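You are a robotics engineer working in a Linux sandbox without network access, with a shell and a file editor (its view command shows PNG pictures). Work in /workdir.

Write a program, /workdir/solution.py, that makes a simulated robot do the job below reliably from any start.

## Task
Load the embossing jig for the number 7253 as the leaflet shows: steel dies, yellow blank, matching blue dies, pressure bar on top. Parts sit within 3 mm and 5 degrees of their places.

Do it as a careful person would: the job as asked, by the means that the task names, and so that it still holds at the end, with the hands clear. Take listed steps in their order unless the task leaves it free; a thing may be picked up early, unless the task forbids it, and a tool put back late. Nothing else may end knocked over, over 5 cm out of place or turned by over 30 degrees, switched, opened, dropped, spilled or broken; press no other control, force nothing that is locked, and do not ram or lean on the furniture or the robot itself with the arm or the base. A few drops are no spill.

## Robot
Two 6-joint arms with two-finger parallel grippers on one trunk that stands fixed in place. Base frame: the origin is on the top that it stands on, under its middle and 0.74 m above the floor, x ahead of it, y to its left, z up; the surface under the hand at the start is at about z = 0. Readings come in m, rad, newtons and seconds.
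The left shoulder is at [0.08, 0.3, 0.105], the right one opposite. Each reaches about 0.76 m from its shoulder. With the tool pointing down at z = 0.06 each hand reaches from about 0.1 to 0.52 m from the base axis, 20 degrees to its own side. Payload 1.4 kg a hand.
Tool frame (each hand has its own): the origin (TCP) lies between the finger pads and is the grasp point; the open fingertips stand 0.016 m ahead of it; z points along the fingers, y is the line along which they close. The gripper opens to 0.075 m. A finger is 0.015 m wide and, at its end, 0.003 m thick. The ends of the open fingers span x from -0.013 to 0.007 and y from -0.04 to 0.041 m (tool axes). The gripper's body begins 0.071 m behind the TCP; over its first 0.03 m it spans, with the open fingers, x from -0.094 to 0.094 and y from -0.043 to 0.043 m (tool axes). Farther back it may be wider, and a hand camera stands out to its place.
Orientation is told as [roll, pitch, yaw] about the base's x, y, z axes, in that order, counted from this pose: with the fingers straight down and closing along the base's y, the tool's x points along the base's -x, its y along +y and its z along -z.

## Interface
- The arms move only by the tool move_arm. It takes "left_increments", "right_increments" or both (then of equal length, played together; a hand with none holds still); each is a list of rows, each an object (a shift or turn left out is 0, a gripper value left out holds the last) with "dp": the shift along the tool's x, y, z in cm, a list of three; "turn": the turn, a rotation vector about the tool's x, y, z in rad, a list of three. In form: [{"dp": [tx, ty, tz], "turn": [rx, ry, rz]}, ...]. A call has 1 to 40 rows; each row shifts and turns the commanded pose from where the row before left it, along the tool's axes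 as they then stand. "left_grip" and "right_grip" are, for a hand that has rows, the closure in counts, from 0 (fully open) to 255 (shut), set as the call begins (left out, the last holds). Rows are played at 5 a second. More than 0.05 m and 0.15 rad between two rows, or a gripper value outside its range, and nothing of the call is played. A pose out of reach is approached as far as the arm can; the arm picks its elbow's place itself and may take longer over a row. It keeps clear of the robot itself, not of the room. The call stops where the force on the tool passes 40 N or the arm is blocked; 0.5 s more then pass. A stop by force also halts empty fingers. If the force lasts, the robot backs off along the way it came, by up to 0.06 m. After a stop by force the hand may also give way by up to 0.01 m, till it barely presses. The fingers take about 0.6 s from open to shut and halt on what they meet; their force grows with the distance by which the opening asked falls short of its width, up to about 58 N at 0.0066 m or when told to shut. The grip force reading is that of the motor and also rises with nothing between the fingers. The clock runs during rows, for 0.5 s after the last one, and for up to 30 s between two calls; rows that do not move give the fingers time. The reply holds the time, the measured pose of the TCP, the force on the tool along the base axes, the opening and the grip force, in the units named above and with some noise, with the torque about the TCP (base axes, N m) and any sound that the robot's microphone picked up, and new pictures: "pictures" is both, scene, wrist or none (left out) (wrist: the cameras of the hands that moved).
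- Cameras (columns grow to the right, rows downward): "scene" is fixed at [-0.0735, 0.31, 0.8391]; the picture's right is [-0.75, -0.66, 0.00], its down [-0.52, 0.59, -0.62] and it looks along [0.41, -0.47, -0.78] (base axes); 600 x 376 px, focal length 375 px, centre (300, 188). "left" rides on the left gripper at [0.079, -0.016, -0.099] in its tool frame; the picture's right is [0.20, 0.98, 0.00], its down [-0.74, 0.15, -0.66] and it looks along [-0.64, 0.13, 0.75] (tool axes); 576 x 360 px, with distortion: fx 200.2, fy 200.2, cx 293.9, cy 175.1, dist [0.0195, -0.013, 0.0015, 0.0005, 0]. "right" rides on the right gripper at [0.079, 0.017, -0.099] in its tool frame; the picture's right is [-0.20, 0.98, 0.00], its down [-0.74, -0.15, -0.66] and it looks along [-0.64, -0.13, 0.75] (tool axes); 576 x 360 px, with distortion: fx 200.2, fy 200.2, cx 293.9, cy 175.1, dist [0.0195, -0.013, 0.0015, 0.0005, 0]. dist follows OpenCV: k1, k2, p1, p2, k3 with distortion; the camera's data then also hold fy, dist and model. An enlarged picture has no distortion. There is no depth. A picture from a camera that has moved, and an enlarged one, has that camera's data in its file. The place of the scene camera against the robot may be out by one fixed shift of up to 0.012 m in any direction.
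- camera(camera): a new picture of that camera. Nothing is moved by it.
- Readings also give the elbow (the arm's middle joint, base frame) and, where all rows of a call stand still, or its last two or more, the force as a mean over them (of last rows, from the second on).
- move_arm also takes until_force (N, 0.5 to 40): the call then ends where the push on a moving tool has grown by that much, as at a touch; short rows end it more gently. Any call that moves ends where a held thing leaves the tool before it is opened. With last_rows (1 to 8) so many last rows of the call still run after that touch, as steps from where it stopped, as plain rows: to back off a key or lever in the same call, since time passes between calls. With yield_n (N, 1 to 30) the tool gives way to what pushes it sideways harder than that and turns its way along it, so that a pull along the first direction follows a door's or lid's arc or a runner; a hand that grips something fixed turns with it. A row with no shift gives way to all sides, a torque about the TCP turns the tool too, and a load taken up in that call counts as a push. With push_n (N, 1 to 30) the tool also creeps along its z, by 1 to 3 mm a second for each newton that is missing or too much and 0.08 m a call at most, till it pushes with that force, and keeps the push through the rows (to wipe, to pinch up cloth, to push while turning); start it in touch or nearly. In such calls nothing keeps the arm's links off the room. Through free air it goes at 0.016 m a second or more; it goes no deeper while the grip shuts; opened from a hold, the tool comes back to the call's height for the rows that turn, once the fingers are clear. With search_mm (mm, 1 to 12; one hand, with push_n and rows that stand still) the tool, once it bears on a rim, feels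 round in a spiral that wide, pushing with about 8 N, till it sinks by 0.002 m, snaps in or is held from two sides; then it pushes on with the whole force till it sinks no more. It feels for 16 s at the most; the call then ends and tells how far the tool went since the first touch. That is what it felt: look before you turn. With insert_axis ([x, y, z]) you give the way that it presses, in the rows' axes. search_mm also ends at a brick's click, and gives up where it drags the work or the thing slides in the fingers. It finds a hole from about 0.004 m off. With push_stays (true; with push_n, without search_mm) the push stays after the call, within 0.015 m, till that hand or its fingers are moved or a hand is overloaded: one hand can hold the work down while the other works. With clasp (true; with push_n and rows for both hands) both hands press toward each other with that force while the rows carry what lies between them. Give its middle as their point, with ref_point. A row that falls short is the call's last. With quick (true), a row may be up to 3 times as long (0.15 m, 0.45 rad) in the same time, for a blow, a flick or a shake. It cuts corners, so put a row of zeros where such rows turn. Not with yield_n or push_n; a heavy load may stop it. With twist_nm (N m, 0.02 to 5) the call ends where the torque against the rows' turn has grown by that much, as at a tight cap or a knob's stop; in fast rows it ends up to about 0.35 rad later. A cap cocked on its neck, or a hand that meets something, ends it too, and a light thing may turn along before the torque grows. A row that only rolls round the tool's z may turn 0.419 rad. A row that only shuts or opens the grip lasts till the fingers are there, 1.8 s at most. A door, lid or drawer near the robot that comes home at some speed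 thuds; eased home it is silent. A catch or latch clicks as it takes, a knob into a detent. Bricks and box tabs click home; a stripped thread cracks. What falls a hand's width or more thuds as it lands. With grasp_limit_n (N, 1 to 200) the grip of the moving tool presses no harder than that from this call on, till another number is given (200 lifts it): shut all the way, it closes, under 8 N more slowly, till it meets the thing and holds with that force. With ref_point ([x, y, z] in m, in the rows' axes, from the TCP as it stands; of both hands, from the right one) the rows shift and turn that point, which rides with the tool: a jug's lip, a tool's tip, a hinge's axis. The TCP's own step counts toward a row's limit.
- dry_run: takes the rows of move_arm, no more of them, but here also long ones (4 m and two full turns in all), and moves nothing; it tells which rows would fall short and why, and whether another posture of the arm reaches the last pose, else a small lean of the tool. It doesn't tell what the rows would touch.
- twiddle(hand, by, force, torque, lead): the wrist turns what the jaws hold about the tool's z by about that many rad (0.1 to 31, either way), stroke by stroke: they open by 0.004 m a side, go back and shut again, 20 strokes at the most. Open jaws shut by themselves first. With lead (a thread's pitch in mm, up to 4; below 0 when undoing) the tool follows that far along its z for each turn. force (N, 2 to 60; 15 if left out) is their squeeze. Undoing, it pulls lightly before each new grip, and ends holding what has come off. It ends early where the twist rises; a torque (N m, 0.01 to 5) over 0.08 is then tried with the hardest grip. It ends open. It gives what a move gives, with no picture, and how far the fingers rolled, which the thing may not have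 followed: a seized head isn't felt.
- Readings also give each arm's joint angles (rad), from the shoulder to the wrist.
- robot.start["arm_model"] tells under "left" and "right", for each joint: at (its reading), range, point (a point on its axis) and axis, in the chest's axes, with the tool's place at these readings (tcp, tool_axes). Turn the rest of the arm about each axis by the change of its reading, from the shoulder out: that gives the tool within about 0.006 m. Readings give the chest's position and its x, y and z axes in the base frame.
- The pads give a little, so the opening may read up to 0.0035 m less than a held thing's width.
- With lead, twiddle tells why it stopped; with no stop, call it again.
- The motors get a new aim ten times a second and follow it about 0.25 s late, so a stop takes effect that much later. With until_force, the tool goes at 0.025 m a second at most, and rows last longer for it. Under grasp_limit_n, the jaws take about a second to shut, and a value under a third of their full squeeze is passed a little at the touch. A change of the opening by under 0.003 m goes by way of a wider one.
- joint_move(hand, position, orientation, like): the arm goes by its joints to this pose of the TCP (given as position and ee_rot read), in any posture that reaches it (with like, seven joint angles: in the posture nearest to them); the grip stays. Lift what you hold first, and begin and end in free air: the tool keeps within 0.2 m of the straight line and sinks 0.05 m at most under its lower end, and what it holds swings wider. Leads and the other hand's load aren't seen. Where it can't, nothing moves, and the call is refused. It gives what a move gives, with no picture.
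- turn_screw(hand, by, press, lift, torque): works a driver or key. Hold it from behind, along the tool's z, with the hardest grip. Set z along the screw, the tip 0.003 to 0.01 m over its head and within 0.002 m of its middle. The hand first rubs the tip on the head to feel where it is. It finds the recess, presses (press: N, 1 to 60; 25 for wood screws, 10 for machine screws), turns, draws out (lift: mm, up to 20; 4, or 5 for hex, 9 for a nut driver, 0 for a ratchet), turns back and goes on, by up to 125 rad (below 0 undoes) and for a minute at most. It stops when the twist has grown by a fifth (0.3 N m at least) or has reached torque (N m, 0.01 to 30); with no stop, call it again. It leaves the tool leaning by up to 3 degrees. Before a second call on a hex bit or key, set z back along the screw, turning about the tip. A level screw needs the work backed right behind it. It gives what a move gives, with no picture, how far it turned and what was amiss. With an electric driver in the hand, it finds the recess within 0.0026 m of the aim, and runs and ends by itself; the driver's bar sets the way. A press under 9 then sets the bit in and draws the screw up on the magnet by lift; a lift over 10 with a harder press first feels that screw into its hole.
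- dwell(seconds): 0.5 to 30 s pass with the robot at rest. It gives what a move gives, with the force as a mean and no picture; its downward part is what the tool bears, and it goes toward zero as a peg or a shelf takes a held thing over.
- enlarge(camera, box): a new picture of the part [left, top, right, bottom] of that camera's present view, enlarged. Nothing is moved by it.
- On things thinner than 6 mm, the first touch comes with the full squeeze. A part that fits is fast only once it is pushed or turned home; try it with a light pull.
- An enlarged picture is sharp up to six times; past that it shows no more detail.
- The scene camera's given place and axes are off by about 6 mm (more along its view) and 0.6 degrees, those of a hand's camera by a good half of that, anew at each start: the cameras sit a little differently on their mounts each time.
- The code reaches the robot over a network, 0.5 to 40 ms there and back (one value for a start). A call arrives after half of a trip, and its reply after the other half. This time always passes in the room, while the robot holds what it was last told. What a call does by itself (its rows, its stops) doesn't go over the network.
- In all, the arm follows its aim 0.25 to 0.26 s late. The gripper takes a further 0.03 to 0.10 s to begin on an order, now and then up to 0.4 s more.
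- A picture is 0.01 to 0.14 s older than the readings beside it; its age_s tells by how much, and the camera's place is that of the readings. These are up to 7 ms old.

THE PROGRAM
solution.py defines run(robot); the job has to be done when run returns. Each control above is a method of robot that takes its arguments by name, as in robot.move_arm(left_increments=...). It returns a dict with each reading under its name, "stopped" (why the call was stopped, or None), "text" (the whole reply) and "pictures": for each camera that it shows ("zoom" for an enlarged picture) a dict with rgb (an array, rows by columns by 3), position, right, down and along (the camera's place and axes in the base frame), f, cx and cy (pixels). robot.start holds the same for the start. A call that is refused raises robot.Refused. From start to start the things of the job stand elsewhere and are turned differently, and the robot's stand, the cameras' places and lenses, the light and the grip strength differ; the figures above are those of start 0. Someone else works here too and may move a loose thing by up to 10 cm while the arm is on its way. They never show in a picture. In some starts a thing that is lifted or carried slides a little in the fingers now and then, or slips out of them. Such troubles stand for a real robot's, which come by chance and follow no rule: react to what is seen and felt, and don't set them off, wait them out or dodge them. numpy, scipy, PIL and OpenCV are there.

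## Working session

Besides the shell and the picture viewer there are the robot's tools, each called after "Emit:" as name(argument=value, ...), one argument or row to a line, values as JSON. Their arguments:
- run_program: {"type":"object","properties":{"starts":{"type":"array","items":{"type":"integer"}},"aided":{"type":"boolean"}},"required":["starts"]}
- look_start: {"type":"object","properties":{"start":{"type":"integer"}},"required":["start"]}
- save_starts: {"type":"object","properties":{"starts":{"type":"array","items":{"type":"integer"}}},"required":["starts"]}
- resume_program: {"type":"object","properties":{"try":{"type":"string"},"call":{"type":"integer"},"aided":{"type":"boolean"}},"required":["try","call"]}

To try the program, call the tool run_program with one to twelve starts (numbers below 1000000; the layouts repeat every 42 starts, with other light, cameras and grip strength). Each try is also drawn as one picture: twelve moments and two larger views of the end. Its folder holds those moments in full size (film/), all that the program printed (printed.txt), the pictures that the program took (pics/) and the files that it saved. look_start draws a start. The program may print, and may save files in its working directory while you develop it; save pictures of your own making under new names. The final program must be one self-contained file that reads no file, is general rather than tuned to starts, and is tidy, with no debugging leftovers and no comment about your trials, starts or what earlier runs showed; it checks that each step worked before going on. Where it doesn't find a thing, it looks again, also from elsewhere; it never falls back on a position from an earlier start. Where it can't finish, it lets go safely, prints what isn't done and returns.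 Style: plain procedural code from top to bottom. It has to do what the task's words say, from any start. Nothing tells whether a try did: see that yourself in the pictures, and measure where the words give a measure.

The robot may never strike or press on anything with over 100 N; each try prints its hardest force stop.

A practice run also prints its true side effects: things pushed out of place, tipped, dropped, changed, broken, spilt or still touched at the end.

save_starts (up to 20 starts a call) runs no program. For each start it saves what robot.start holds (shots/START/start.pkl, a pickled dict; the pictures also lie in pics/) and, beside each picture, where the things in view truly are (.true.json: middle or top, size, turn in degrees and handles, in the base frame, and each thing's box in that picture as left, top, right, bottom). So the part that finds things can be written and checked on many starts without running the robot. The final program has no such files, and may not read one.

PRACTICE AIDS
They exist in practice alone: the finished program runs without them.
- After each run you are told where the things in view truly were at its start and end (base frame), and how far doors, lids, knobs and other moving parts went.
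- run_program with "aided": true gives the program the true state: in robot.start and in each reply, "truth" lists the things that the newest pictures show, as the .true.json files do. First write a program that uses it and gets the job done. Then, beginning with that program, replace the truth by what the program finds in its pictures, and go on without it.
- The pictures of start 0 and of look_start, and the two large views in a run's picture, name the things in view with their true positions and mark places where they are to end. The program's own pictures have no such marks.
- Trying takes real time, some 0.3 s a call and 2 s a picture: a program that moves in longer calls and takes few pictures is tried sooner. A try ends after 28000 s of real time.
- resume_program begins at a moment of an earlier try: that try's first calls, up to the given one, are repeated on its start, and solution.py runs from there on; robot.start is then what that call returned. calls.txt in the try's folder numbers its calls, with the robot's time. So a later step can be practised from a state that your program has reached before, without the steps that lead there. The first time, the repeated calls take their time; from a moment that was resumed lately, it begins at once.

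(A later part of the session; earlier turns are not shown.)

Emit:
run_program(
  starts=[1,2,3,6,0,5,10,17],
  aided=true,
)

```text
start 1: the program ran to its end; ended at 825 s after 901 calls; force stops 0; side effects: np bar is still touched; picture: runs/016_start1/film.png
truly, at the start (base frame, m): embossing jig middle [0.324, -0.024, 0.036], turned -109.0 degrees; plate blank middle [0.491, 0.138, 0.019], turned -95.0 degrees; pressure bar middle [0.517, -0.129, 0.007], turned 104.0 degrees; steel die middle [0.263, 0.272, 0.008], turned -29.0 degrees; steel die middle [0.424, 0.293, 0.008], turned -112.0 degrees; steel die middle [0.292, 0.183, 0.008], turned 178.0 degrees; steel die middle [0.138, 0.006, 0.008], turned 43.0 degrees; nylon die middle [0.391, -0.295, 0.007], turned -157.0 degrees; nylon die middle [0.486, -0.36, 0.007], turned 80.0 degrees; nylon die middle [0.436, -0.434, 0.007], turned 43.0 degrees; nylon die middle [0.232, -0.304, 0.007], turned -97.0 degrees; wooden batten middle [0.491, 0.138, 0.009], turned -95.0 degrees; reflective tape roll middle [0.61, 0.43, 0.013], turned -180.0 degrees; reflective tape roll middle [0.62, -0.46, 0.013], turned 180.0 degrees; reflective tape roll middle [0.71, 0.38, 0.013], turned 180.0 degrees; reflective tape roll middle [0.62, 0.55, 0.013], turned -180.0 degrees
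truly, at the end (base frame, m): embossing jig middle [0.324, -0.024, 0.036], turned -109.0 degrees; plate blank middle [0.324, -0.025, 0.037], turned -109.0 degrees; pressure bar middle [0.241, -0.268, 0.112], turned 71.0 degrees; steel die middle [0.348, 0.047, 0.029], turned -109.0 degrees; steel die middle [0.332, 0.0, 0.029], turned -109.0 degrees; steel die middle [0.316, -0.047, 0.029], turned -109.0 degrees; steel die middle [0.3, -0.095, 0.029], turned -109.0 degrees; nylon die middle [0.348, 0.047, 0.045], turned -109.0 degrees; nylon die middle [0.332, 0.0, 0.045], turned -109.0 degrees; nylon die middle [0.316, -0.048, 0.045], turned -109.0 degrees; nylon die middle [0.3, -0.095, 0.045], turned -109.0 degrees; printing screen middle [0.405, 0.69, 0.01], turned -87.0 degrees; reflective tape roll middle [0.62, -0.46, 0.013], turned 180.0 degrees
[674] bar: the bar does not find its way over the pins.
[796] bar: the bar does not find its way over the pins.
[867] bar: the bar cannot be made out in the fingers.
[872] bar: the bar cannot be made out in the fingers.
[877] bar: the bar cannot be made out in the fingers.
[882] bar: the bar cannot be made out in the fingers.
[887] bar: the bar cannot be made out in the fingers.
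[892] bar: the bar cannot be made out in the fingers.
[897] bar: the bar cannot be made out in the fingers.

start 2: the program ran to its end; ended at 972 s after 901 calls; force stops 0; side effects: np bar is still touched; picture: runs/016_start2/film.png
truly, at the start (base frame, m): embossing jig middle [0.345, -0.03, 0.036], turned -90.0 degrees; plate blank middle [0.488, 0.168, 0.019], turned -99.0 degrees; pressure bar middle [0.506, -0.163, 0.007], turned 79.0 degrees; steel die middle [0.214, 0.048, 0.008], turned -68.0 degrees; steel die middle [0.294, 0.262, 0.008], turned 113.0 degrees; steel die middle [0.318, 0.177, 0.008], turned 118.0 degrees; steel die middle [0.174, 0.17, 0.008], turned 170.0 degrees; nylon die middle [0.121, -0.067, 0.007], turned -36.0 degrees; nylon die middle [0.257, -0.323, 0.007], turned 179.0 degrees; nylon die middle [0.293, -0.459, 0.007], turned 149.0 degrees; nylon die middle [0.214, -0.018, 0.007], turned 94.0 degrees; wooden batten middle [0.488, 0.168, 0.009], turned -99.0 degrees; reflective tape roll middle [0.61, 0.43, 0.013], turned -180.0 degrees; reflective tape roll middle [0.62, -0.46, 0.013], turned 180.0 degrees; reflective tape roll middle [0.71, 0.38, 0.013], turned 180.0 degrees; reflective tape roll middle [0.62, 0.55, 0.013], turned -180.0 degrees
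truly, at the end (base frame, m): embossing jig middle [0.345, -0.03, 0.036], turned -90.0 degrees; plate blank middle [0.345, -0.031, 0.037], turned -91.0 degrees; pressure bar middle [0.345, -0.282, 0.088], turned 90.0 degrees; steel die middle [0.345, 0.045, 0.029], turned -90.0 degrees; steel die middle [0.345, -0.005, 0.029], turned -90.0 degrees; steel die middle [0.345, -0.055, 0.029], turned -90.0 degrees; steel die middle [0.345, -0.105, 0.029], turned -90.0 degrees; nylon die middle [0.345, 0.045, 0.045], turned -90.0 degrees; nylon die middle [0.345, -0.005, 0.045], turned -90.0 degrees; nylon die middle [0.345, -0.055, 0.045], turned -90.0 degrees; nylon die middle [0.345, -0.105, 0.045], turned -90.0 degrees; reflective tape roll middle [0.62, -0.46, 0.013], turned 180.0 degrees; printing screen middle [0.405, 0.69, 0.01], turned -87.0 degrees; reflective tape roll middle [0.61, -0.57, 0.013], turned 180.0 degrees; reflective tape roll middle [0.72, -0.41, 0.013], turned 180.0 degrees; reflective tape roll middle [0.74, -0.305, 0.013], turned 180.0 degrees
[662] bar: the bar sticks on the pins.
[806] bar: the bar does not find its way over the pins.
[861] bar: the bar cannot be made out in the fingers.
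[867] bar: the bar cannot be made out in the fingers.
[872] bar: the bar cannot be made out in the fingers.
[877] bar: the bar cannot be made out in the fingers.
[882] bar: the bar cannot be made out in the fingers.
[887] bar: the bar cannot be made out in the fingers.
[892] bar: the bar cannot be made out in the fingers.
[897] bar: the bar cannot be made out in the fingers.

start 3: the program ran to its end; ended at 741 s after 696 calls; force stops 0; side effects: np bar is still touched; picture: runs/016_start3/film.png
truly, at the start (base frame, m): embossing jig middle [0.249, -0.062, 0.036], turned -15.0 degrees; plate blank middle [0.453, 0.164, 0.019], turned -97.0 degrees; pressure bar middle [0.448, -0.16, 0.007], turned -89.0 degrees; steel die middle [0.192, 0.083, 0.008], turned -52.0 degrees; steel die middle [0.357, 0.18, 0.008], turned -15.0 degrees; steel die middle [0.297, 0.29, 0.008], turned 21.0 degrees; nylon die middle [0.493, -0.155, 0.007], turned -175.0 degrees; nylon die middle [0.268, -0.263, 0.007], turned 142.0 degrees; nylon die middle [0.171, -0.211, 0.007], turned 38.0 degrees; nylon die middle [0.352, -0.378, 0.007], turned -60.0 degrees; reflective tape roll middle [0.57, -0.41, 0.013], turned 180.0 degrees; reflective tape roll middle [0.56, 0.48, 0.013], turned -180.0 degrees; reflective tape roll middle [0.56, -0.52, 0.013], turned 180.0 degrees; reflective tape roll middle [0.67, -0.36, 0.013], turned 180.0 degrees; reflective tape roll middle [0.66, 0.43, 0.013], turned 180.0 degrees; reflective tape roll middle [0.69, -0.255, 0.013], turned 180.0 degrees
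truly, at the end (base frame, m): embossing jig middle [0.249, -0.062, 0.036], turned -15.0 degrees; plate blank middle [0.25, -0.063, 0.037], turned -15.0 degrees; pressure bar middle [0.147, -0.03, 0.102], turned 166.0 degrees; steel die middle [0.177, -0.042, 0.029], turned -15.0 degrees; steel die middle [0.225, -0.056, 0.029], turned -15.0 degrees; steel die middle [0.273, -0.068, 0.029], turned -15.0 degrees; steel die middle [0.321, -0.082, 0.029], turned -15.0 degrees; nylon die middle [0.176, -0.042, 0.045], turned -15.0 degrees; nylon die middle [0.225, -0.055, 0.045], turned -15.0 degrees; nylon die middle [0.273, -0.068, 0.045], turned -15.0 degrees; nylon die middle [0.321, -0.081, 0.045], turned -15.0 degrees; printing screen middle [0.355, 0.74, 0.01], turned -87.0 degrees; wooden batten middle [0.453, 0.164, 0.009], turned -97.0 degrees; reflective tape roll middle [0.56, 0.48, 0.013], turned -180.0 degrees; reflective tape roll middle [0.57, 0.6, 0.013], turned -180.0 degrees
[696] bar: the bar does not find its way over the pins.
[696] bar: there is no free place for the bar.
[696] bar: there is no free place for the bar.
[696] bar: there is no free place for the bar.
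[696] bar: there is no free place for the bar.
[696] bar: there is no free place for the bar.
[696] bar: there is no free place for the bar.
[696] bar: there is no free place for the bar.
[696] bar: there is no free place for the bar.
[696] bar: there is no free place for the bar.
[696] bar: there is no free place for the bar.
[696] bar: there is no free place for the bar.
[696] bar: there is no free place for the bar.
[696] bar: there is no free place for the bar.
[696] Traceback (most recent call last):
  File "solution.py", line 1597, in run
    try: _run(robot)
         ~~~~^^^^^^^
  File "solution.py", line 1506, in run
    park(bot, hand)
    ~~~~^^^^^^^^^^^
  File "solution.py", line 883, in park
    travel(bot, hand, forward(hand, [1.1 * SIDE[hand], -0.15, 1.65, 1.35, 0, 0]))
    ~~~~~~^^^^^^^^^^^^^^^^^^^^^^^^^^^^^^^^^^^^^^^^^^^^^^^^^^^^^^^^^^^^^^^^^^^^^^^
  File "solution.py", line 877, in travel
    raise Trouble(f'the {hand} arm has no clear way')
<run_path>.Trouble: the right arm has no clear way

start 6: the program ran to its end; ended at 660 s after 603 calls; force stops 0; side effects: none; picture: runs/016_start6/film.png
truly, at the start (base frame, m): embossing jig middle [0.271, -0.083, 0.036], turned 154.0 degrees; plate blank middle [0.487, 0.033, 0.019], turned -92.0 degrees; pressure bar middle [0.512, -0.273, 0.007], turned -85.0 degrees; steel die middle [0.152, 0.178, 0.008], turned 163.0 degrees; steel die middle [0.347, 0.089, 0.008], turned -175.0 degrees; steel die middle [0.141, 0.089, 0.008], turned 46.0 degrees; steel die middle [0.298, 0.28, 0.008], turned 104.0 degrees; nylon die middle [0.204, -0.464, 0.007], turned 49.0 degrees; nylon die middle [0.349, -0.34, 0.007], turned -156.0 degrees; nylon die middle [0.421, -0.477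, 0.007], turned -93.0 degrees; nylon die middle [0.259, -0.358, 0.007], turned 101.0 degrees; reflective tape roll middle [0.61, 0.33, 0.013], turned -180.0 degrees; reflective tape roll middle [0.62, 0.45, 0.013], turned -180.0 degrees; wooden batten middle [0.487, 0.033, 0.009], turned -92.0 degrees; printing screen middle [0.405, 0.59, 0.01], turned -87.0 degrees; embossing leaflet middle [0.674, -0.108, 0.133], turned -92.0 degrees
truly, at the end (base frame, m): embossing jig middle [0.271, -0.083, 0.036], turned 154.0 degrees; plate blank middle [0.272, -0.083, 0.037], turned -26.0 degrees; pressure bar middle [0.271, -0.083, 0.059], turned -26.0 degrees; steel die middle [0.339, -0.116, 0.029], turned 154.0 degrees; steel die middle [0.294, -0.094, 0.029], turned 154.0 degrees; steel die middle [0.249, -0.072, 0.029], turned 154.0 degrees; steel die middle [0.204, -0.05, 0.029], turned 154.0 degrees; nylon die middle [0.338, -0.116, 0.045], turned 154.0 degrees; nylon die middle [0.294, -0.094, 0.045], turned 154.0 degrees; nylon die middle [0.248, -0.072, 0.045], turned 154.0 degrees; nylon die middle [0.203, -0.05, 0.045], turned 154.0 degrees; printing screen middle [0.405, 0.59, 0.01], turned -87.0 degrees
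[603] The jig is loaded.

start 0: the program ran to its end; ended at 914 s after 624 calls; force stops 0; side effects: none; picture: runs/016_start0/film.png
truly, at the start (base frame, m): embossing jig middle [0.249, -0.104, 0.036], turned -140.0 degrees; plate blank middle [0.518, 0.061, 0.019], turned -85.0 degrees; pressure bar middle [0.486, -0.231, 0.007], turned 119.0 degrees; steel die middle [0.383, 0.083, 0.008], turned -63.0 degrees; steel die middle [0.26, 0.234, 0.008], turned -21.0 degrees; steel die middle [0.173, 0.172, 0.008], turned 118.0 degrees; steel die middle [0.291, 0.092, 0.008], turned -133.0 degrees; nylon die middle [0.187, -0.326, 0.007], turned 47.0 degrees; nylon die middle [0.515, -0.419, 0.007], turned 105.0 degrees; nylon die middle [0.298, -0.462, 0.007], turned 147.0 degrees; nylon die middle [0.194, -0.415, 0.007], turned 76.0 degrees; reflective tape roll middle [0.61, 0.33, 0.013], turned -180.0 degrees; wooden batten middle [0.518, 0.061, 0.009], turned -85.0 degrees; reflective tape roll middle [0.62, 0.45, 0.013], turned -180.0 degrees; printing screen middle [0.405, 0.59, 0.01], turned -87.0 degrees; reflective tape roll middle [0.71, 0.28, 0.013], turned 180.0 degrees
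truly, at the end (base frame, m): embossing jig middle [0.249, -0.104, 0.036], turned -140.0 degrees; plate blank middle [0.518, 0.061, 0.019], turned -85.0 degrees; pressure bar middle [0.486, -0.231, 0.007], turned 119.0 degrees; steel die middle [0.306, -0.055, 0.029], turned -139.0 degrees; steel die middle [0.268, -0.088, 0.029], turned -139.0 degrees; steel die middle [0.23, -0.12, 0.029], turned -140.0 degrees; steel die middle [0.278, 0.019, 0.02], turned -129.0 degrees; nylon die middle [0.187, -0.326, 0.007], turned 47.0 degrees; nylon die middle [0.515, -0.419, 0.007], turned 105.0 degrees; nylon die middle [0.298, -0.462, 0.007], turned 147.0 degrees; nylon die middle [0.194, -0.415, 0.007], turned 76.0 degrees; printing screen middle [0.405, 0.59, 0.01], turned -87.0 degrees
[153] steel 2: the left arm was stopped: stopped in row 10 (left hand): the held thing left the tool; the commanded pose is now the measured one.
[154] steel 2: the steel 2 has slipped out of the fingers.
[247] steel 5: the fingers have not got down beside the steel 5.
[308] steel 3: the right arm was stopped: stopped in row 13 (right hand): the held thing left the tool; the commanded pose is now the measured one.
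[308] steel 3: the steel 3 has slipped out of the fingers.
[335] steel 3: the steel 3 does not lie where it was seen.
[361] steel 3: the steel 3 does not lie where it was seen.
[387] steel 3: the steel 3 does not lie where it was seen.
[414] steel 3: the steel 3 does not lie where it was seen.
[440] steel 3: the steel 3 does not lie where it was seen.
[467] steel 3: the steel 3 does not lie where it was seen.
[493] steel 3: the steel 3 does not lie where it was seen.
[519] steel 3: the steel 3 does not lie where it was seen.
[545] steel 3: the steel 3 does not lie where it was seen.
[571] steel 3: the steel 3 does not lie where it was seen.
[596] steel 3: the steel 3 does not lie where it was seen.
[622] steel 3: the steel 3 does not lie where it was seen.
[624] Not done: steel 3, blank, blue 7, blue 2, blue 5, blue 3, bar.

start 5: the program ran to its end; ended at 714 s after 631 calls; force stops 0; side effects: none; picture: runs/016_start5/film.png
truly, at the start (base frame, m): embossing jig middle [0.345, -0.03, 0.036], turned -90.0 degrees; plate blank middle [0.475, 0.113, 0.019], turned -69.0 degrees; pressure bar middle [0.497, -0.144, 0.007], turned -113.0 degrees; steel die middle [0.437, 0.304, 0.008], turned -175.0 degrees; steel die middle [0.34, 0.182, 0.008], turned 144.0 degrees; steel die middle [0.233, 0.022, 0.008], turned 77.0 degrees; steel die middle [0.233, 0.326, 0.008], turned 17.0 degrees; nylon die middle [0.229, -0.054, 0.007], turned -77.0 degrees; nylon die middle [0.4, -0.382, 0.007], turned -38.0 degrees; nylon die middle [0.299, -0.418, 0.007], turned -81.0 degrees; nylon die middle [0.25, -0.158, 0.007], turned 4.0 degrees; wooden batten middle [0.475, 0.113, 0.009], turned -69.0 degrees; reflective tape roll middle [0.61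, 0.43, 0.013], turned -180.0 degrees; reflective tape roll middle [0.62, -0.46, 0.013], turned 180.0 degrees; reflective tape roll middle [0.71, 0.38, 0.013], turned 180.0 degrees; reflective tape roll middle [0.62, 0.55, 0.013], turned -180.0 degrees
truly, at the end (base frame, m): embossing jig middle [0.345, -0.03, 0.036], turned -90.0 degrees; plate blank middle [0.344, -0.031, 0.037], turned -90.0 degrees; pressure bar middle [0.346, -0.011, 0.069], turned -90.0 degrees; steel die middle [0.345, 0.045, 0.029], turned -90.0 degrees; steel die middle [0.345, -0.005, 0.029], turned -90.0 degrees; steel die middle [0.345, -0.055, 0.029], turned -90.0 degrees; steel die middle [0.345, -0.105, 0.029], turned -90.0 degrees; nylon die middle [0.345, 0.045, 0.045], turned -90.0 degrees; nylon die middle [0.345, -0.005, 0.045], turned -90.0 degrees; nylon die middle [0.345, -0.055, 0.045], turned -90.0 degrees; nylon die middle [0.345, -0.105, 0.045], turned -90.0 degrees; printing screen middle [0.405, 0.69, 0.01], turned -87.0 degrees
[341] blank: the blank sticks on the pins.
[596] bar: the right arm was stopped: stopped in row 7 (right hand): the held thing left the tool; the commanded pose is now the measured one.
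[596] bar: the bar has slipped out of the fingers.
[629] bar: no hand can take the bar where it lies.
[629] bar: no hand can take the bar where it lies.
[629] bar: no hand can take the bar where it lies.
[629] bar: no hand can take the bar where it lies.
[629] bar: no hand can take the bar where it lies.
[629] bar: no hand can take the bar where it lies.
[629] bar: no hand can take the bar where it lies.
[629] bar: no hand can take the bar where it lies.
[629] bar: no hand can take the bar where it lies.
[629] bar: no hand can take the bar where it lies.
[629] bar: no hand can take the bar where it lies.
[629] bar: no hand can take the bar where it lies.
[631] Not done: bar.

start 10: the program ran to its end; ended at 198 s after 144 calls; force stops 0; side effects: none; picture: runs/016_start10/film.png
truly, at the start (base frame, m): embossing jig middle [0.301, 0.243, 0.036], turned 73.0 degrees; plate blank middle [0.539, 0.086, 0.019], turned -132.0 degrees; pressure bar middle [0.261, -0.113, 0.007], turned 41.0 degrees; steel die middle [0.492, 0.393, 0.008], turned 133.0 degrees; steel die middle [0.529, 0.228, 0.008], turned -59.0 degrees; steel die middle [0.356, 0.497, 0.008], turned 120.0 degrees; steel die middle [0.688, 0.311, 0.008], turned 76.0 degrees; nylon die middle [0.408, 0.088, 0.007], turned 47.0 degrees; nylon die middle [0.135, 0.09, 0.007], turned 60.0 degrees; nylon die middle [0.119, -0.14, 0.007], turned 104.0 degrees; nylon die middle [0.214, 0.006, 0.007], turned 107.0 degrees; reflective tape roll middle [0.255, -0.339, 0.013], turned 135.0 degrees; reflective tape roll middle [0.361, -0.375, 0.013], turned 135.0 degrees; reflective tape roll middle [0.449, -0.315, 0.013], turned 135.0 degrees; reflective tape roll middle [0.269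, -0.453, 0.013], turned 135.0 degrees; reflective tape roll middle [0.17, -0.41, 0.013], turned 135.0 degrees
truly, at the end (base frame, m): embossing jig middle [0.301, 0.243, 0.036], turned 73.0 degrees; plate blank middle [0.539, 0.086, 0.019], turned -132.0 degrees; pressure bar middle [0.261, -0.113, 0.007], turned 41.0 degrees; steel die middle [0.279, 0.171, 0.029], turned 73.0 degrees; steel die middle [0.529, 0.228, 0.008], turned -59.0 degrees; steel die middle [0.356, 0.497, 0.008], turned 120.0 degrees; steel die middle [0.688, 0.311, 0.008], turned 76.0 degrees; nylon die middle [0.408, 0.088, 0.007], turned 47.0 degrees; nylon die middle [0.119, -0.14, 0.007], turned 104.0 degrees; wooden batten middle [0.539, 0.086, 0.009], turned -132.0 degrees; reflective tape roll middle [0.17, -0.41, 0.013], turned 135.0 degrees; reflective tape roll middle [0.269, -0.453, 0.013], turned 135.0 degrees; reflective tape roll middle [0.255, -0.339, 0.013], turned 135.0 degrees; embossing leaflet middle [0.609, -0.068, 0.133], turned -136.0 degrees; reflective tape roll middle [0.361, -0.375, 0.013], turned 135.0 degrees; reflective tape roll middle [0.877, 0.297, 0.013], turned 135.0 degrees
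[120] steel 2: the left arm has not got to its goal.
[121] steel 2: the left arm has not got to its goal.
[122] steel 2: the left arm has not got to its goal.
[126] steel 2: the left arm has not got to its goal.
[129] steel 2: the left arm has not got to its goal.
[130] steel 2: the left arm has not got to its goal.
[131] steel 2: the left arm has not got to its goal.
[132] steel 2: the left arm has not got to its goal.
[136] steel 2: the left arm has not got to its goal.
[139] steel 2: the left arm has not got to its goal.
[140] steel 2: the left arm has not got to its goal.
[141] steel 2: the left arm has not got to its goal.
[142] steel 2: the left arm has not got to its goal.
[143] steel 2: the left arm has not got to its goal.
[144] Traceback (most recent call last):
  File "solution.py", line 1597, in run
    try: _run(robot)
         ~~~~^^^^^^^
  File "solution.py", line 1506, in run
    park(bot, hand)
    ~~~~^^^^^^^^^^^
  File "solution.py", line 883, in park
    travel(bot, hand, forward(hand, [1.1 * SIDE[hand], -0.15, 1.65, 1.35, 0, 0]))
    ~~~~~~^^^^^^^^^^^^^^^^^^^^^^^^^^^^^^^^^^^^^^^^^^^^^^^^^^^^^^^^^^^^^^^^^^^^^^^
  File "solution.py", line 878, in travel
    move(bot, hand, thinned(path, 0.016 if load else 0.022), width, step=0.04)
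    ~~~~^^^^^^^^^^^^^^^^^^^^^^^^^^^^^^^^^^^^^^^^^^^^^^^^^^^^^^^^^^^^^^^^^^^^^^
  File "solution.py", line 695, in move
    raise Trouble(f'the {hand} arm has not got to its goal')
<run_path>.Trouble: the left arm has not got to its goal

start 17: the program ran to its end; ended at 581 s after 483 calls; force stops 0; side effects: np rest tipped; picture: runs/016_start17/film.png
truly, at the start (base frame, m): embossing jig middle [0.339, 0.276, 0.036], turned 118.0 degrees; plate blank middle [0.601, 0.192, 0.019], turned -115.0 degrees; pressure bar middle [0.328, -0.123, 0.007], turned -147.0 degrees; steel die middle [0.519, 0.382, 0.008], turned 135.0 degrees; steel die middle [0.437, 0.458, 0.008], turned 126.0 degrees; steel die middle [0.528, 0.304, 0.008], turned -57.0 degrees; steel die middle [0.64, 0.381, 0.008], turned 14.0 degrees; nylon die middle [0.221, 0.135, 0.007], turned 100.0 degrees; nylon die middle [0.207, -0.07, 0.007], turned 142.0 degrees; nylon die middle [0.266, 0.062, 0.007], turned -66.0 degrees; nylon die middle [0.076, 0.121, 0.007], turned -135.0 degrees; reflective tape roll middle [0.255, -0.339, 0.013], turned 135.0 degrees; reflective tape roll middle [0.361, -0.375, 0.013], turned 135.0 degrees; reflective tape roll middle [0.449, -0.315, 0.013], turned 135.0 degrees; reflective tape roll middle [0.269, -0.453, 0.013], turned 135.0 degrees; reflective tape roll middle [0.17, -0.41, 0.013], turned 135.0 degrees
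truly, at the end (base frame, m): embossing jig middle [0.339, 0.276, 0.036], turned 118.0 degrees; plate blank middle [0.634, 0.174, 0.001], turned -129.0 degrees; pressure bar middle [0.328, -0.123, 0.007], turned -147.0 degrees; steel die middle [0.374, 0.209, 0.029], turned 118.0 degrees; steel die middle [0.351, 0.254, 0.029], turned 118.0 degrees; steel die middle [0.328, 0.298, 0.029], turned 118.0 degrees; steel die middle [0.305, 0.343, 0.029], turned 118.0 degrees; nylon die middle [0.221, 0.135, 0.007], turned 100.0 degrees; nylon die middle [0.207, -0.07, 0.007], turned 142.0 degrees; nylon die middle [0.266, 0.062, 0.007], turned -66.0 degrees; nylon die middle [0.076, 0.121, 0.007], turned -135.0 degrees; reflective tape roll middle [0.17, -0.41, 0.013], turned 135.0 degrees; reflective tape roll middle [0.269, -0.453, 0.013], turned 135.0 degrees; reflective tape roll middle [0.255, -0.339, 0.013], turned 135.0 degrees; reflective tape roll middle [0.361, -0.375, 0.013], turned 135.0 degrees
[321] blank: the fingers have not got down beside the blank.
[338] blank: the fingers have not got down beside the blank.
[350] blank: the fingers have missed the blank.
[354] blank: the blank has been moved.
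[370] blank: the left arm has not got to its goal.
[371] blank: the left arm has not got to its goal.
[390] blank: the left arm has not got to its goal.
[391] blank: the left arm has not got to its goal.
[408] blank: the left arm has not got to its goal.
[409] blank: the left arm has not got to its goal.
[426] blank: the left arm has not got to its goal.
[427] blank: the left arm has not got to its goal.
[457] blank: the fingers have not got down beside the blank.
[481] blank: the fingers have not got down beside the blank.
[483] Not done: blank, blue 7, blue 2, blue 5, blue 3, bar.
```

```bash
cd /workdir; for s in 1 2 3; do echo "--- $s"; grep -A17 'LOAD bar' runs/016_start$s/dbg.txt | cut -c1-175 | sed -e 's/  */ /g' | grep -v sight; done;  grep -A27 'LOAD bar' runs/016_start6/dbg.txt | cut -c1-175 | sed -e 's/  */ /g' | grep -v sight
```

```text
--- 1
[533 776] === LOAD bar call 533
[534 776] GRASP bar right cost 1.9 span 18 z-axis [ 10.3 17.4 -97.9] at [ 535. -132.5 0. ] r[-0. 0.] y13.9
[552 798] held [ 1.6 0.8 11.4] [ -18.5 0.3 -178.8] w17.8
[557 806] both z [69.7 74.5] rel [-4.6 -3.3 25.1] r[-1.2 0.7] y0.0 q 0.89 0.84 Fz -4 in [ 1.3 0.9 11. ] TRUE[319 -29 z71 y72 t2]
[561 810] both z [70. 74.5] rel [-4.7 -3.1 25.2] r[-1.1 0.6] y0.0 q 0.89 0.83 Fz -4 in [ 1.1 0.9 10.9] TRUE[319 -29 z71 y72 t2]
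[569 828] both z [71. 72.1] rel [-3.7 -1.4 24.5] r[-0.3 0. ] y0.1 q 0.84 0.83 Fz 7 in [ 0.9 1.1 10.5] TRUE[321 -28 z71 y71 t1]
[575 836] both z [71.8 73.8] rel [-0.5 2. 25.8] r[-0.5 -0.1] y0.3 q 0.87 0.84 Fz -6 in [ 0.7 1. 10.8] TRUE[324 -26 z72 y72 t1]
[583 853] both z [70.4 72. ] rel [ 0.8 -0.4 24.2] r[-0.4 -0.7] y0.1 q 0.89 0.83 Fz 7 in [ 0.5 1. 10.8] TRUE[325 -29 z71 y71 t0]
[589 861] both z [70.4 72.1] rel [-0.5 -1.9 24.3] r[-0.4 0.5] y-0.1 q 0.88 0.84 Fz -2 in [ 0.4 1. 10.9] TRUE[323 -30 z71 y71 t2]
[596 877] both z [69.9 71.9] rel [-0.3 -3.8 23.9] r[-0.5 -0.1] y-0.2 q 0.88 0.84 Fz 8 in [ 0.2 1. 11. ] TRUE[322 -32 z71 y71 t1]
[602 885] both z [70.8 72.3] rel [-1.7 -2.2 24.6] r[-0.4 0.4] y0.1 q 0.86 0.85 Fz -5 in [-0.1 1.1 10.9] TRUE[322 -30 z71 y71 t1]
[609 904] both z [69.5 72.1] rel [-0.9 -0.7 23.8] r[-0.6 0.1] y-0.1 q 0.87 0.85 Fz 8 in [-0.3 1. 11.3] TRUE[323 -30 z71 y71 t1]
[615 918] both z [70.6 71.9] rel [-0.6 0.5 24.3] r[-0.3 -0. ] y0.0 q 0.87 0.84 Fz -2 in [-0.5 1.1 11. ] TRUE[324 -29 z71 y71 t1]
--- 2
[576 881] === LOAD bar call 576
[577 881] GRASP bar right cost 0.4 span 18 z-axis [ -0. -17.4 -98.5] at [ 501.8 -172.1 0. ] r[-0. 0.] y167.6
[596 926] held [ 4. 0.8 18.4] [ -14.8 0.2 -179.3] w17.4
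[601 942] both z [75.8 71.4] rel [ 4.3 1.5 26.6] r[ 1.1 -1.6] y0.1 q 0.94 0.88 Fz -3 in [ 3.9 0.8 18.1] TRUE[342 -25 z71 y90 t2]
[605 951] both z [76. 71.6] rel [ 4.4 1.5 26.8] r[ 1.1 -1.6] y0.1 q 0.93 0.88 Fz -3 in [ 3.9 0.9 18. ] TRUE[342 -25 z71 y90 t2]
[612 975] both z [69.2 70.6] rel [ 1. -1.6 22.9] r[-0.4 0.6] y0.0 q 0.92 0.88 Fz 3 in [ 3.7 0.9 18. ] TRUE[345 -22 z71 y90 t0]
[617 987] both z [74.1 72.7] rel [ 0.3 -19.9 26.4] r[0.3 0.7] y-0.1 q 0.93 0.86 Fz -5 in [-14.9 0. 25.7] TRUE[345 -24 z78 y90 t1]
[624 1007] both z [65.9 65.4] rel [ -0.5 -11.6 18.7] r[0.1 0.7] y0.1 q 0.92 0.81 Fz 2 in [-24.8 -0.1 27.6] TRUE[346 -42 z71 y90 t0]
[631 1020] both z [66.9 68.4] rel [ 0.8 -6.4 20.7] r[-0.4 -1.1] y0.1 q 0.92 0.86 Fz -4 in [-34.2 -0.9 33.2] TRUE[344 -58 z77 y90 t1]
[636 1032] both z [60.6 61.1] rel [ 0.7 -12. 13.9] r[-0.1 -0.5] y0.0 q 0.90 0.78 Fz -2 in [-44. -1.1 35.2] TRUE[344 -62 z70 y90 t0]
[645 1073] both z [60.9 41.3] rel [ -0.9 -13.8 4.1] r[4.8 1.4] y-0.1 q 0.91 0.76 Fz 4 in [-52.8 -1.2 41.3] TRUE[345 -71 z52 y90 t6]
[653 1109] both z [63. 41.] rel [-1.6 -7. 5. ] r[5.4 1.3] y0.1 q 0.88 0.73 Fz 5 in [-53.5 -1.3 47.4] TRUE[346 -82 z51 y90 t6]
[661 1145] both z [64.1 45.8] rel [ -1.4 -11.2 7.9] r[4.5 0.9] y-0.1 q 0.90 0.65 Fz 1 in [-57.3 -1.3 55.1] TRUE[346 -86 z55 y90 t5]
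[662 1149] !! bar: the bar sticks on the pins.
--- 3
[537 801] === LOAD bar call 537
[538 801] GRASP bar right cost 0.4 span 18 z-axis [ -0. -17.4 -98.5] at [ 453.2 -154.7 0. ] r[0. 0.] y-179.1
[557 820] held [ 2.4 -0.3 22. ] [ 14.3 0.5 179.4] w17.5
[562 831] both z [81.3 77.9] rel [-4.2 -2.6 32.6] r[0.8 0.6] y-0.3 q 0.91 0.87 Fz -4 in [ 2.5 -0.1 21. ] TRUE[254 -67 z82 y165 t1]
[568 837] both z [72.3 73. ] rel [-0.3 0.8 25.7] r[-0.2 0.3] y0.2 q 0.87 0.89 Fz -4 in [ 2.6 -0.1 20.9] TRUE[251 -62 z77 y165 t0]
[576 850] both z [70.7 67.3] rel [ 1.1 1.1 22. ] r[ 0.8 -0.5] y-0.1 q 0.86 0.83 Fz 5 in [ 2.5 0.3 19. ] TRUE[252 -61 z71 y165 t0]
[581 856] both z [71.2 67.9] rel [ -0.9 -13.2 22.5] r[ 0.8 -0.3] y-0.1 q 0.87 0.85 Fz -6 in [-10.8 -0.9 28.3] TRUE[251 -62 z78 y165 t0]
[587 867] both z [67.8 57.2] rel [-0.8 -7.4 15.5] r[ 2.6 -0.2] y-0.7 q 0.86 0.88 Fz -0 in [-18. -0.8 29.1] TRUE[238 -59 z71 y165 t0]
[593 874] both z [76.2 70.3] rel [ 0.4 -5.6 26.2] r[ 1.5 -0.1] y-0.2 q 0.89 0.82 Fz -4 in [-29.5 -1.5 34.9] TRUE[224 -53 z79 y165 t2]
[602 888] both z [65.8 59.8] rel [ 2.5 -11.5 15.8] r[ 1.5 -0.1] y0.8 q 0.88 0.65 Fz -2 in [-42.9 -0.8 37. ] TRUE[216 -51 z71 y166 t1]
[609 900] both z [69.7 74.5] rel [ -1.9 -21.4 25.1] r[-1.2 -0.1] y0.3 q 0.91 0.70 Fz -5 in [-62.1 -1.1 43.2] TRUE[205 -51 z77 y165 t2]
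[616 917] both z [66.2 58.5] rel [ 1.9 -8.2 15.3] r[ 1.9 -0. ] y0.1 q 0.90 0.62 Fz -1 in [-68. -0.9 44.6] TRUE[188 -43 z70 y165 t1]
[623 939] both z [70. 73.9] rel [-0.9 -6. 25. ] r[-0.9 0.1] y0.1 q 0.89 0.64 Fz -4 in [-75. -1.2 48.2] TRUE[177 -42 z76 y165 t2]
[630 964] both z [61.3 63.1] rel [-1. -6.9 15.2] r[-0.4 0.1] y0.1 q 0.87 0.59 Fz 0 in [-81.5 -1.3 50.3] TRUE[172 -41 z69 y165 t2]
[532 778] === LOAD bar call 532
[533 778] GRASP bar right cost 0.4 span 18 z-axis [ -0. -17.4 -98.5] at [ 523.6 -263.9 0. ] r[-0. 0.] y5.8
[557 803] held [ 4.9 -0.1 24.1] [ -14.7 -0.1 -179.3] w17.5
[562 812] both z [79.7 77.6] rel [-2.7 -0.8 31.7] r[0.5 1.3] y-0.1 q 0.94 0.88 Fz -4 in [ 4.9 -0.2 24.4] TRUE[280 -90 z81 y-26 t2]
[568 819] both z [74.9 74.6] rel [-0.1 1.5 27.8] r[0.1 0.3] y0.3 q 0.95 0.92 Fz -5 in [ 4.9 -0.2 24.3] TRUE[279 -87 z79 y-26 t1]
[577 831] both z [65.4 68.4] rel [ 0.6 1.2 19.9] r[-0.7 -0.4] y0.6 q 0.92 0.94 Fz 4 in [ 4.9 -0.1 23.7] TRUE[279 -86 z71 y-25 t0]
[583 839] both z [75.2 74.5] rel [-0. -6.6 27.9] r[ 0.2 -0.3] y-0.1 q 0.94 0.94 Fz -4 in [-3.8 -0.5 28. ] TRUE[278 -86 z81 y-26 t0]
[591 847] both z [58.8 60.2] rel [-0.6 -4. 12.5] r[-0.3 -0.5] y0.0 q 0.92 0.94 Fz -5 in [-8.3 -0.5 28.6] TRUE[271 -83 z65 y-26 t0]
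[597 858] both z [45.4 47.5] rel [-0.3 -7.9 -0.5] r[-0.5 0.3] y-0.1 q 0.90 0.96 Fz -4 in [-12.9 -0.6 29.5] TRUE[271 -83 z53 y-26 t1]
[602 867] SEATED bar [-0.2 1. -0.3] r[-0.5 -0.2] y-0.1 q0.74 jig [276.8 -76. 5.8] r[0.3 0.3] y155.0
[603 870] !! The jig is loaded.
[603 870] end
```

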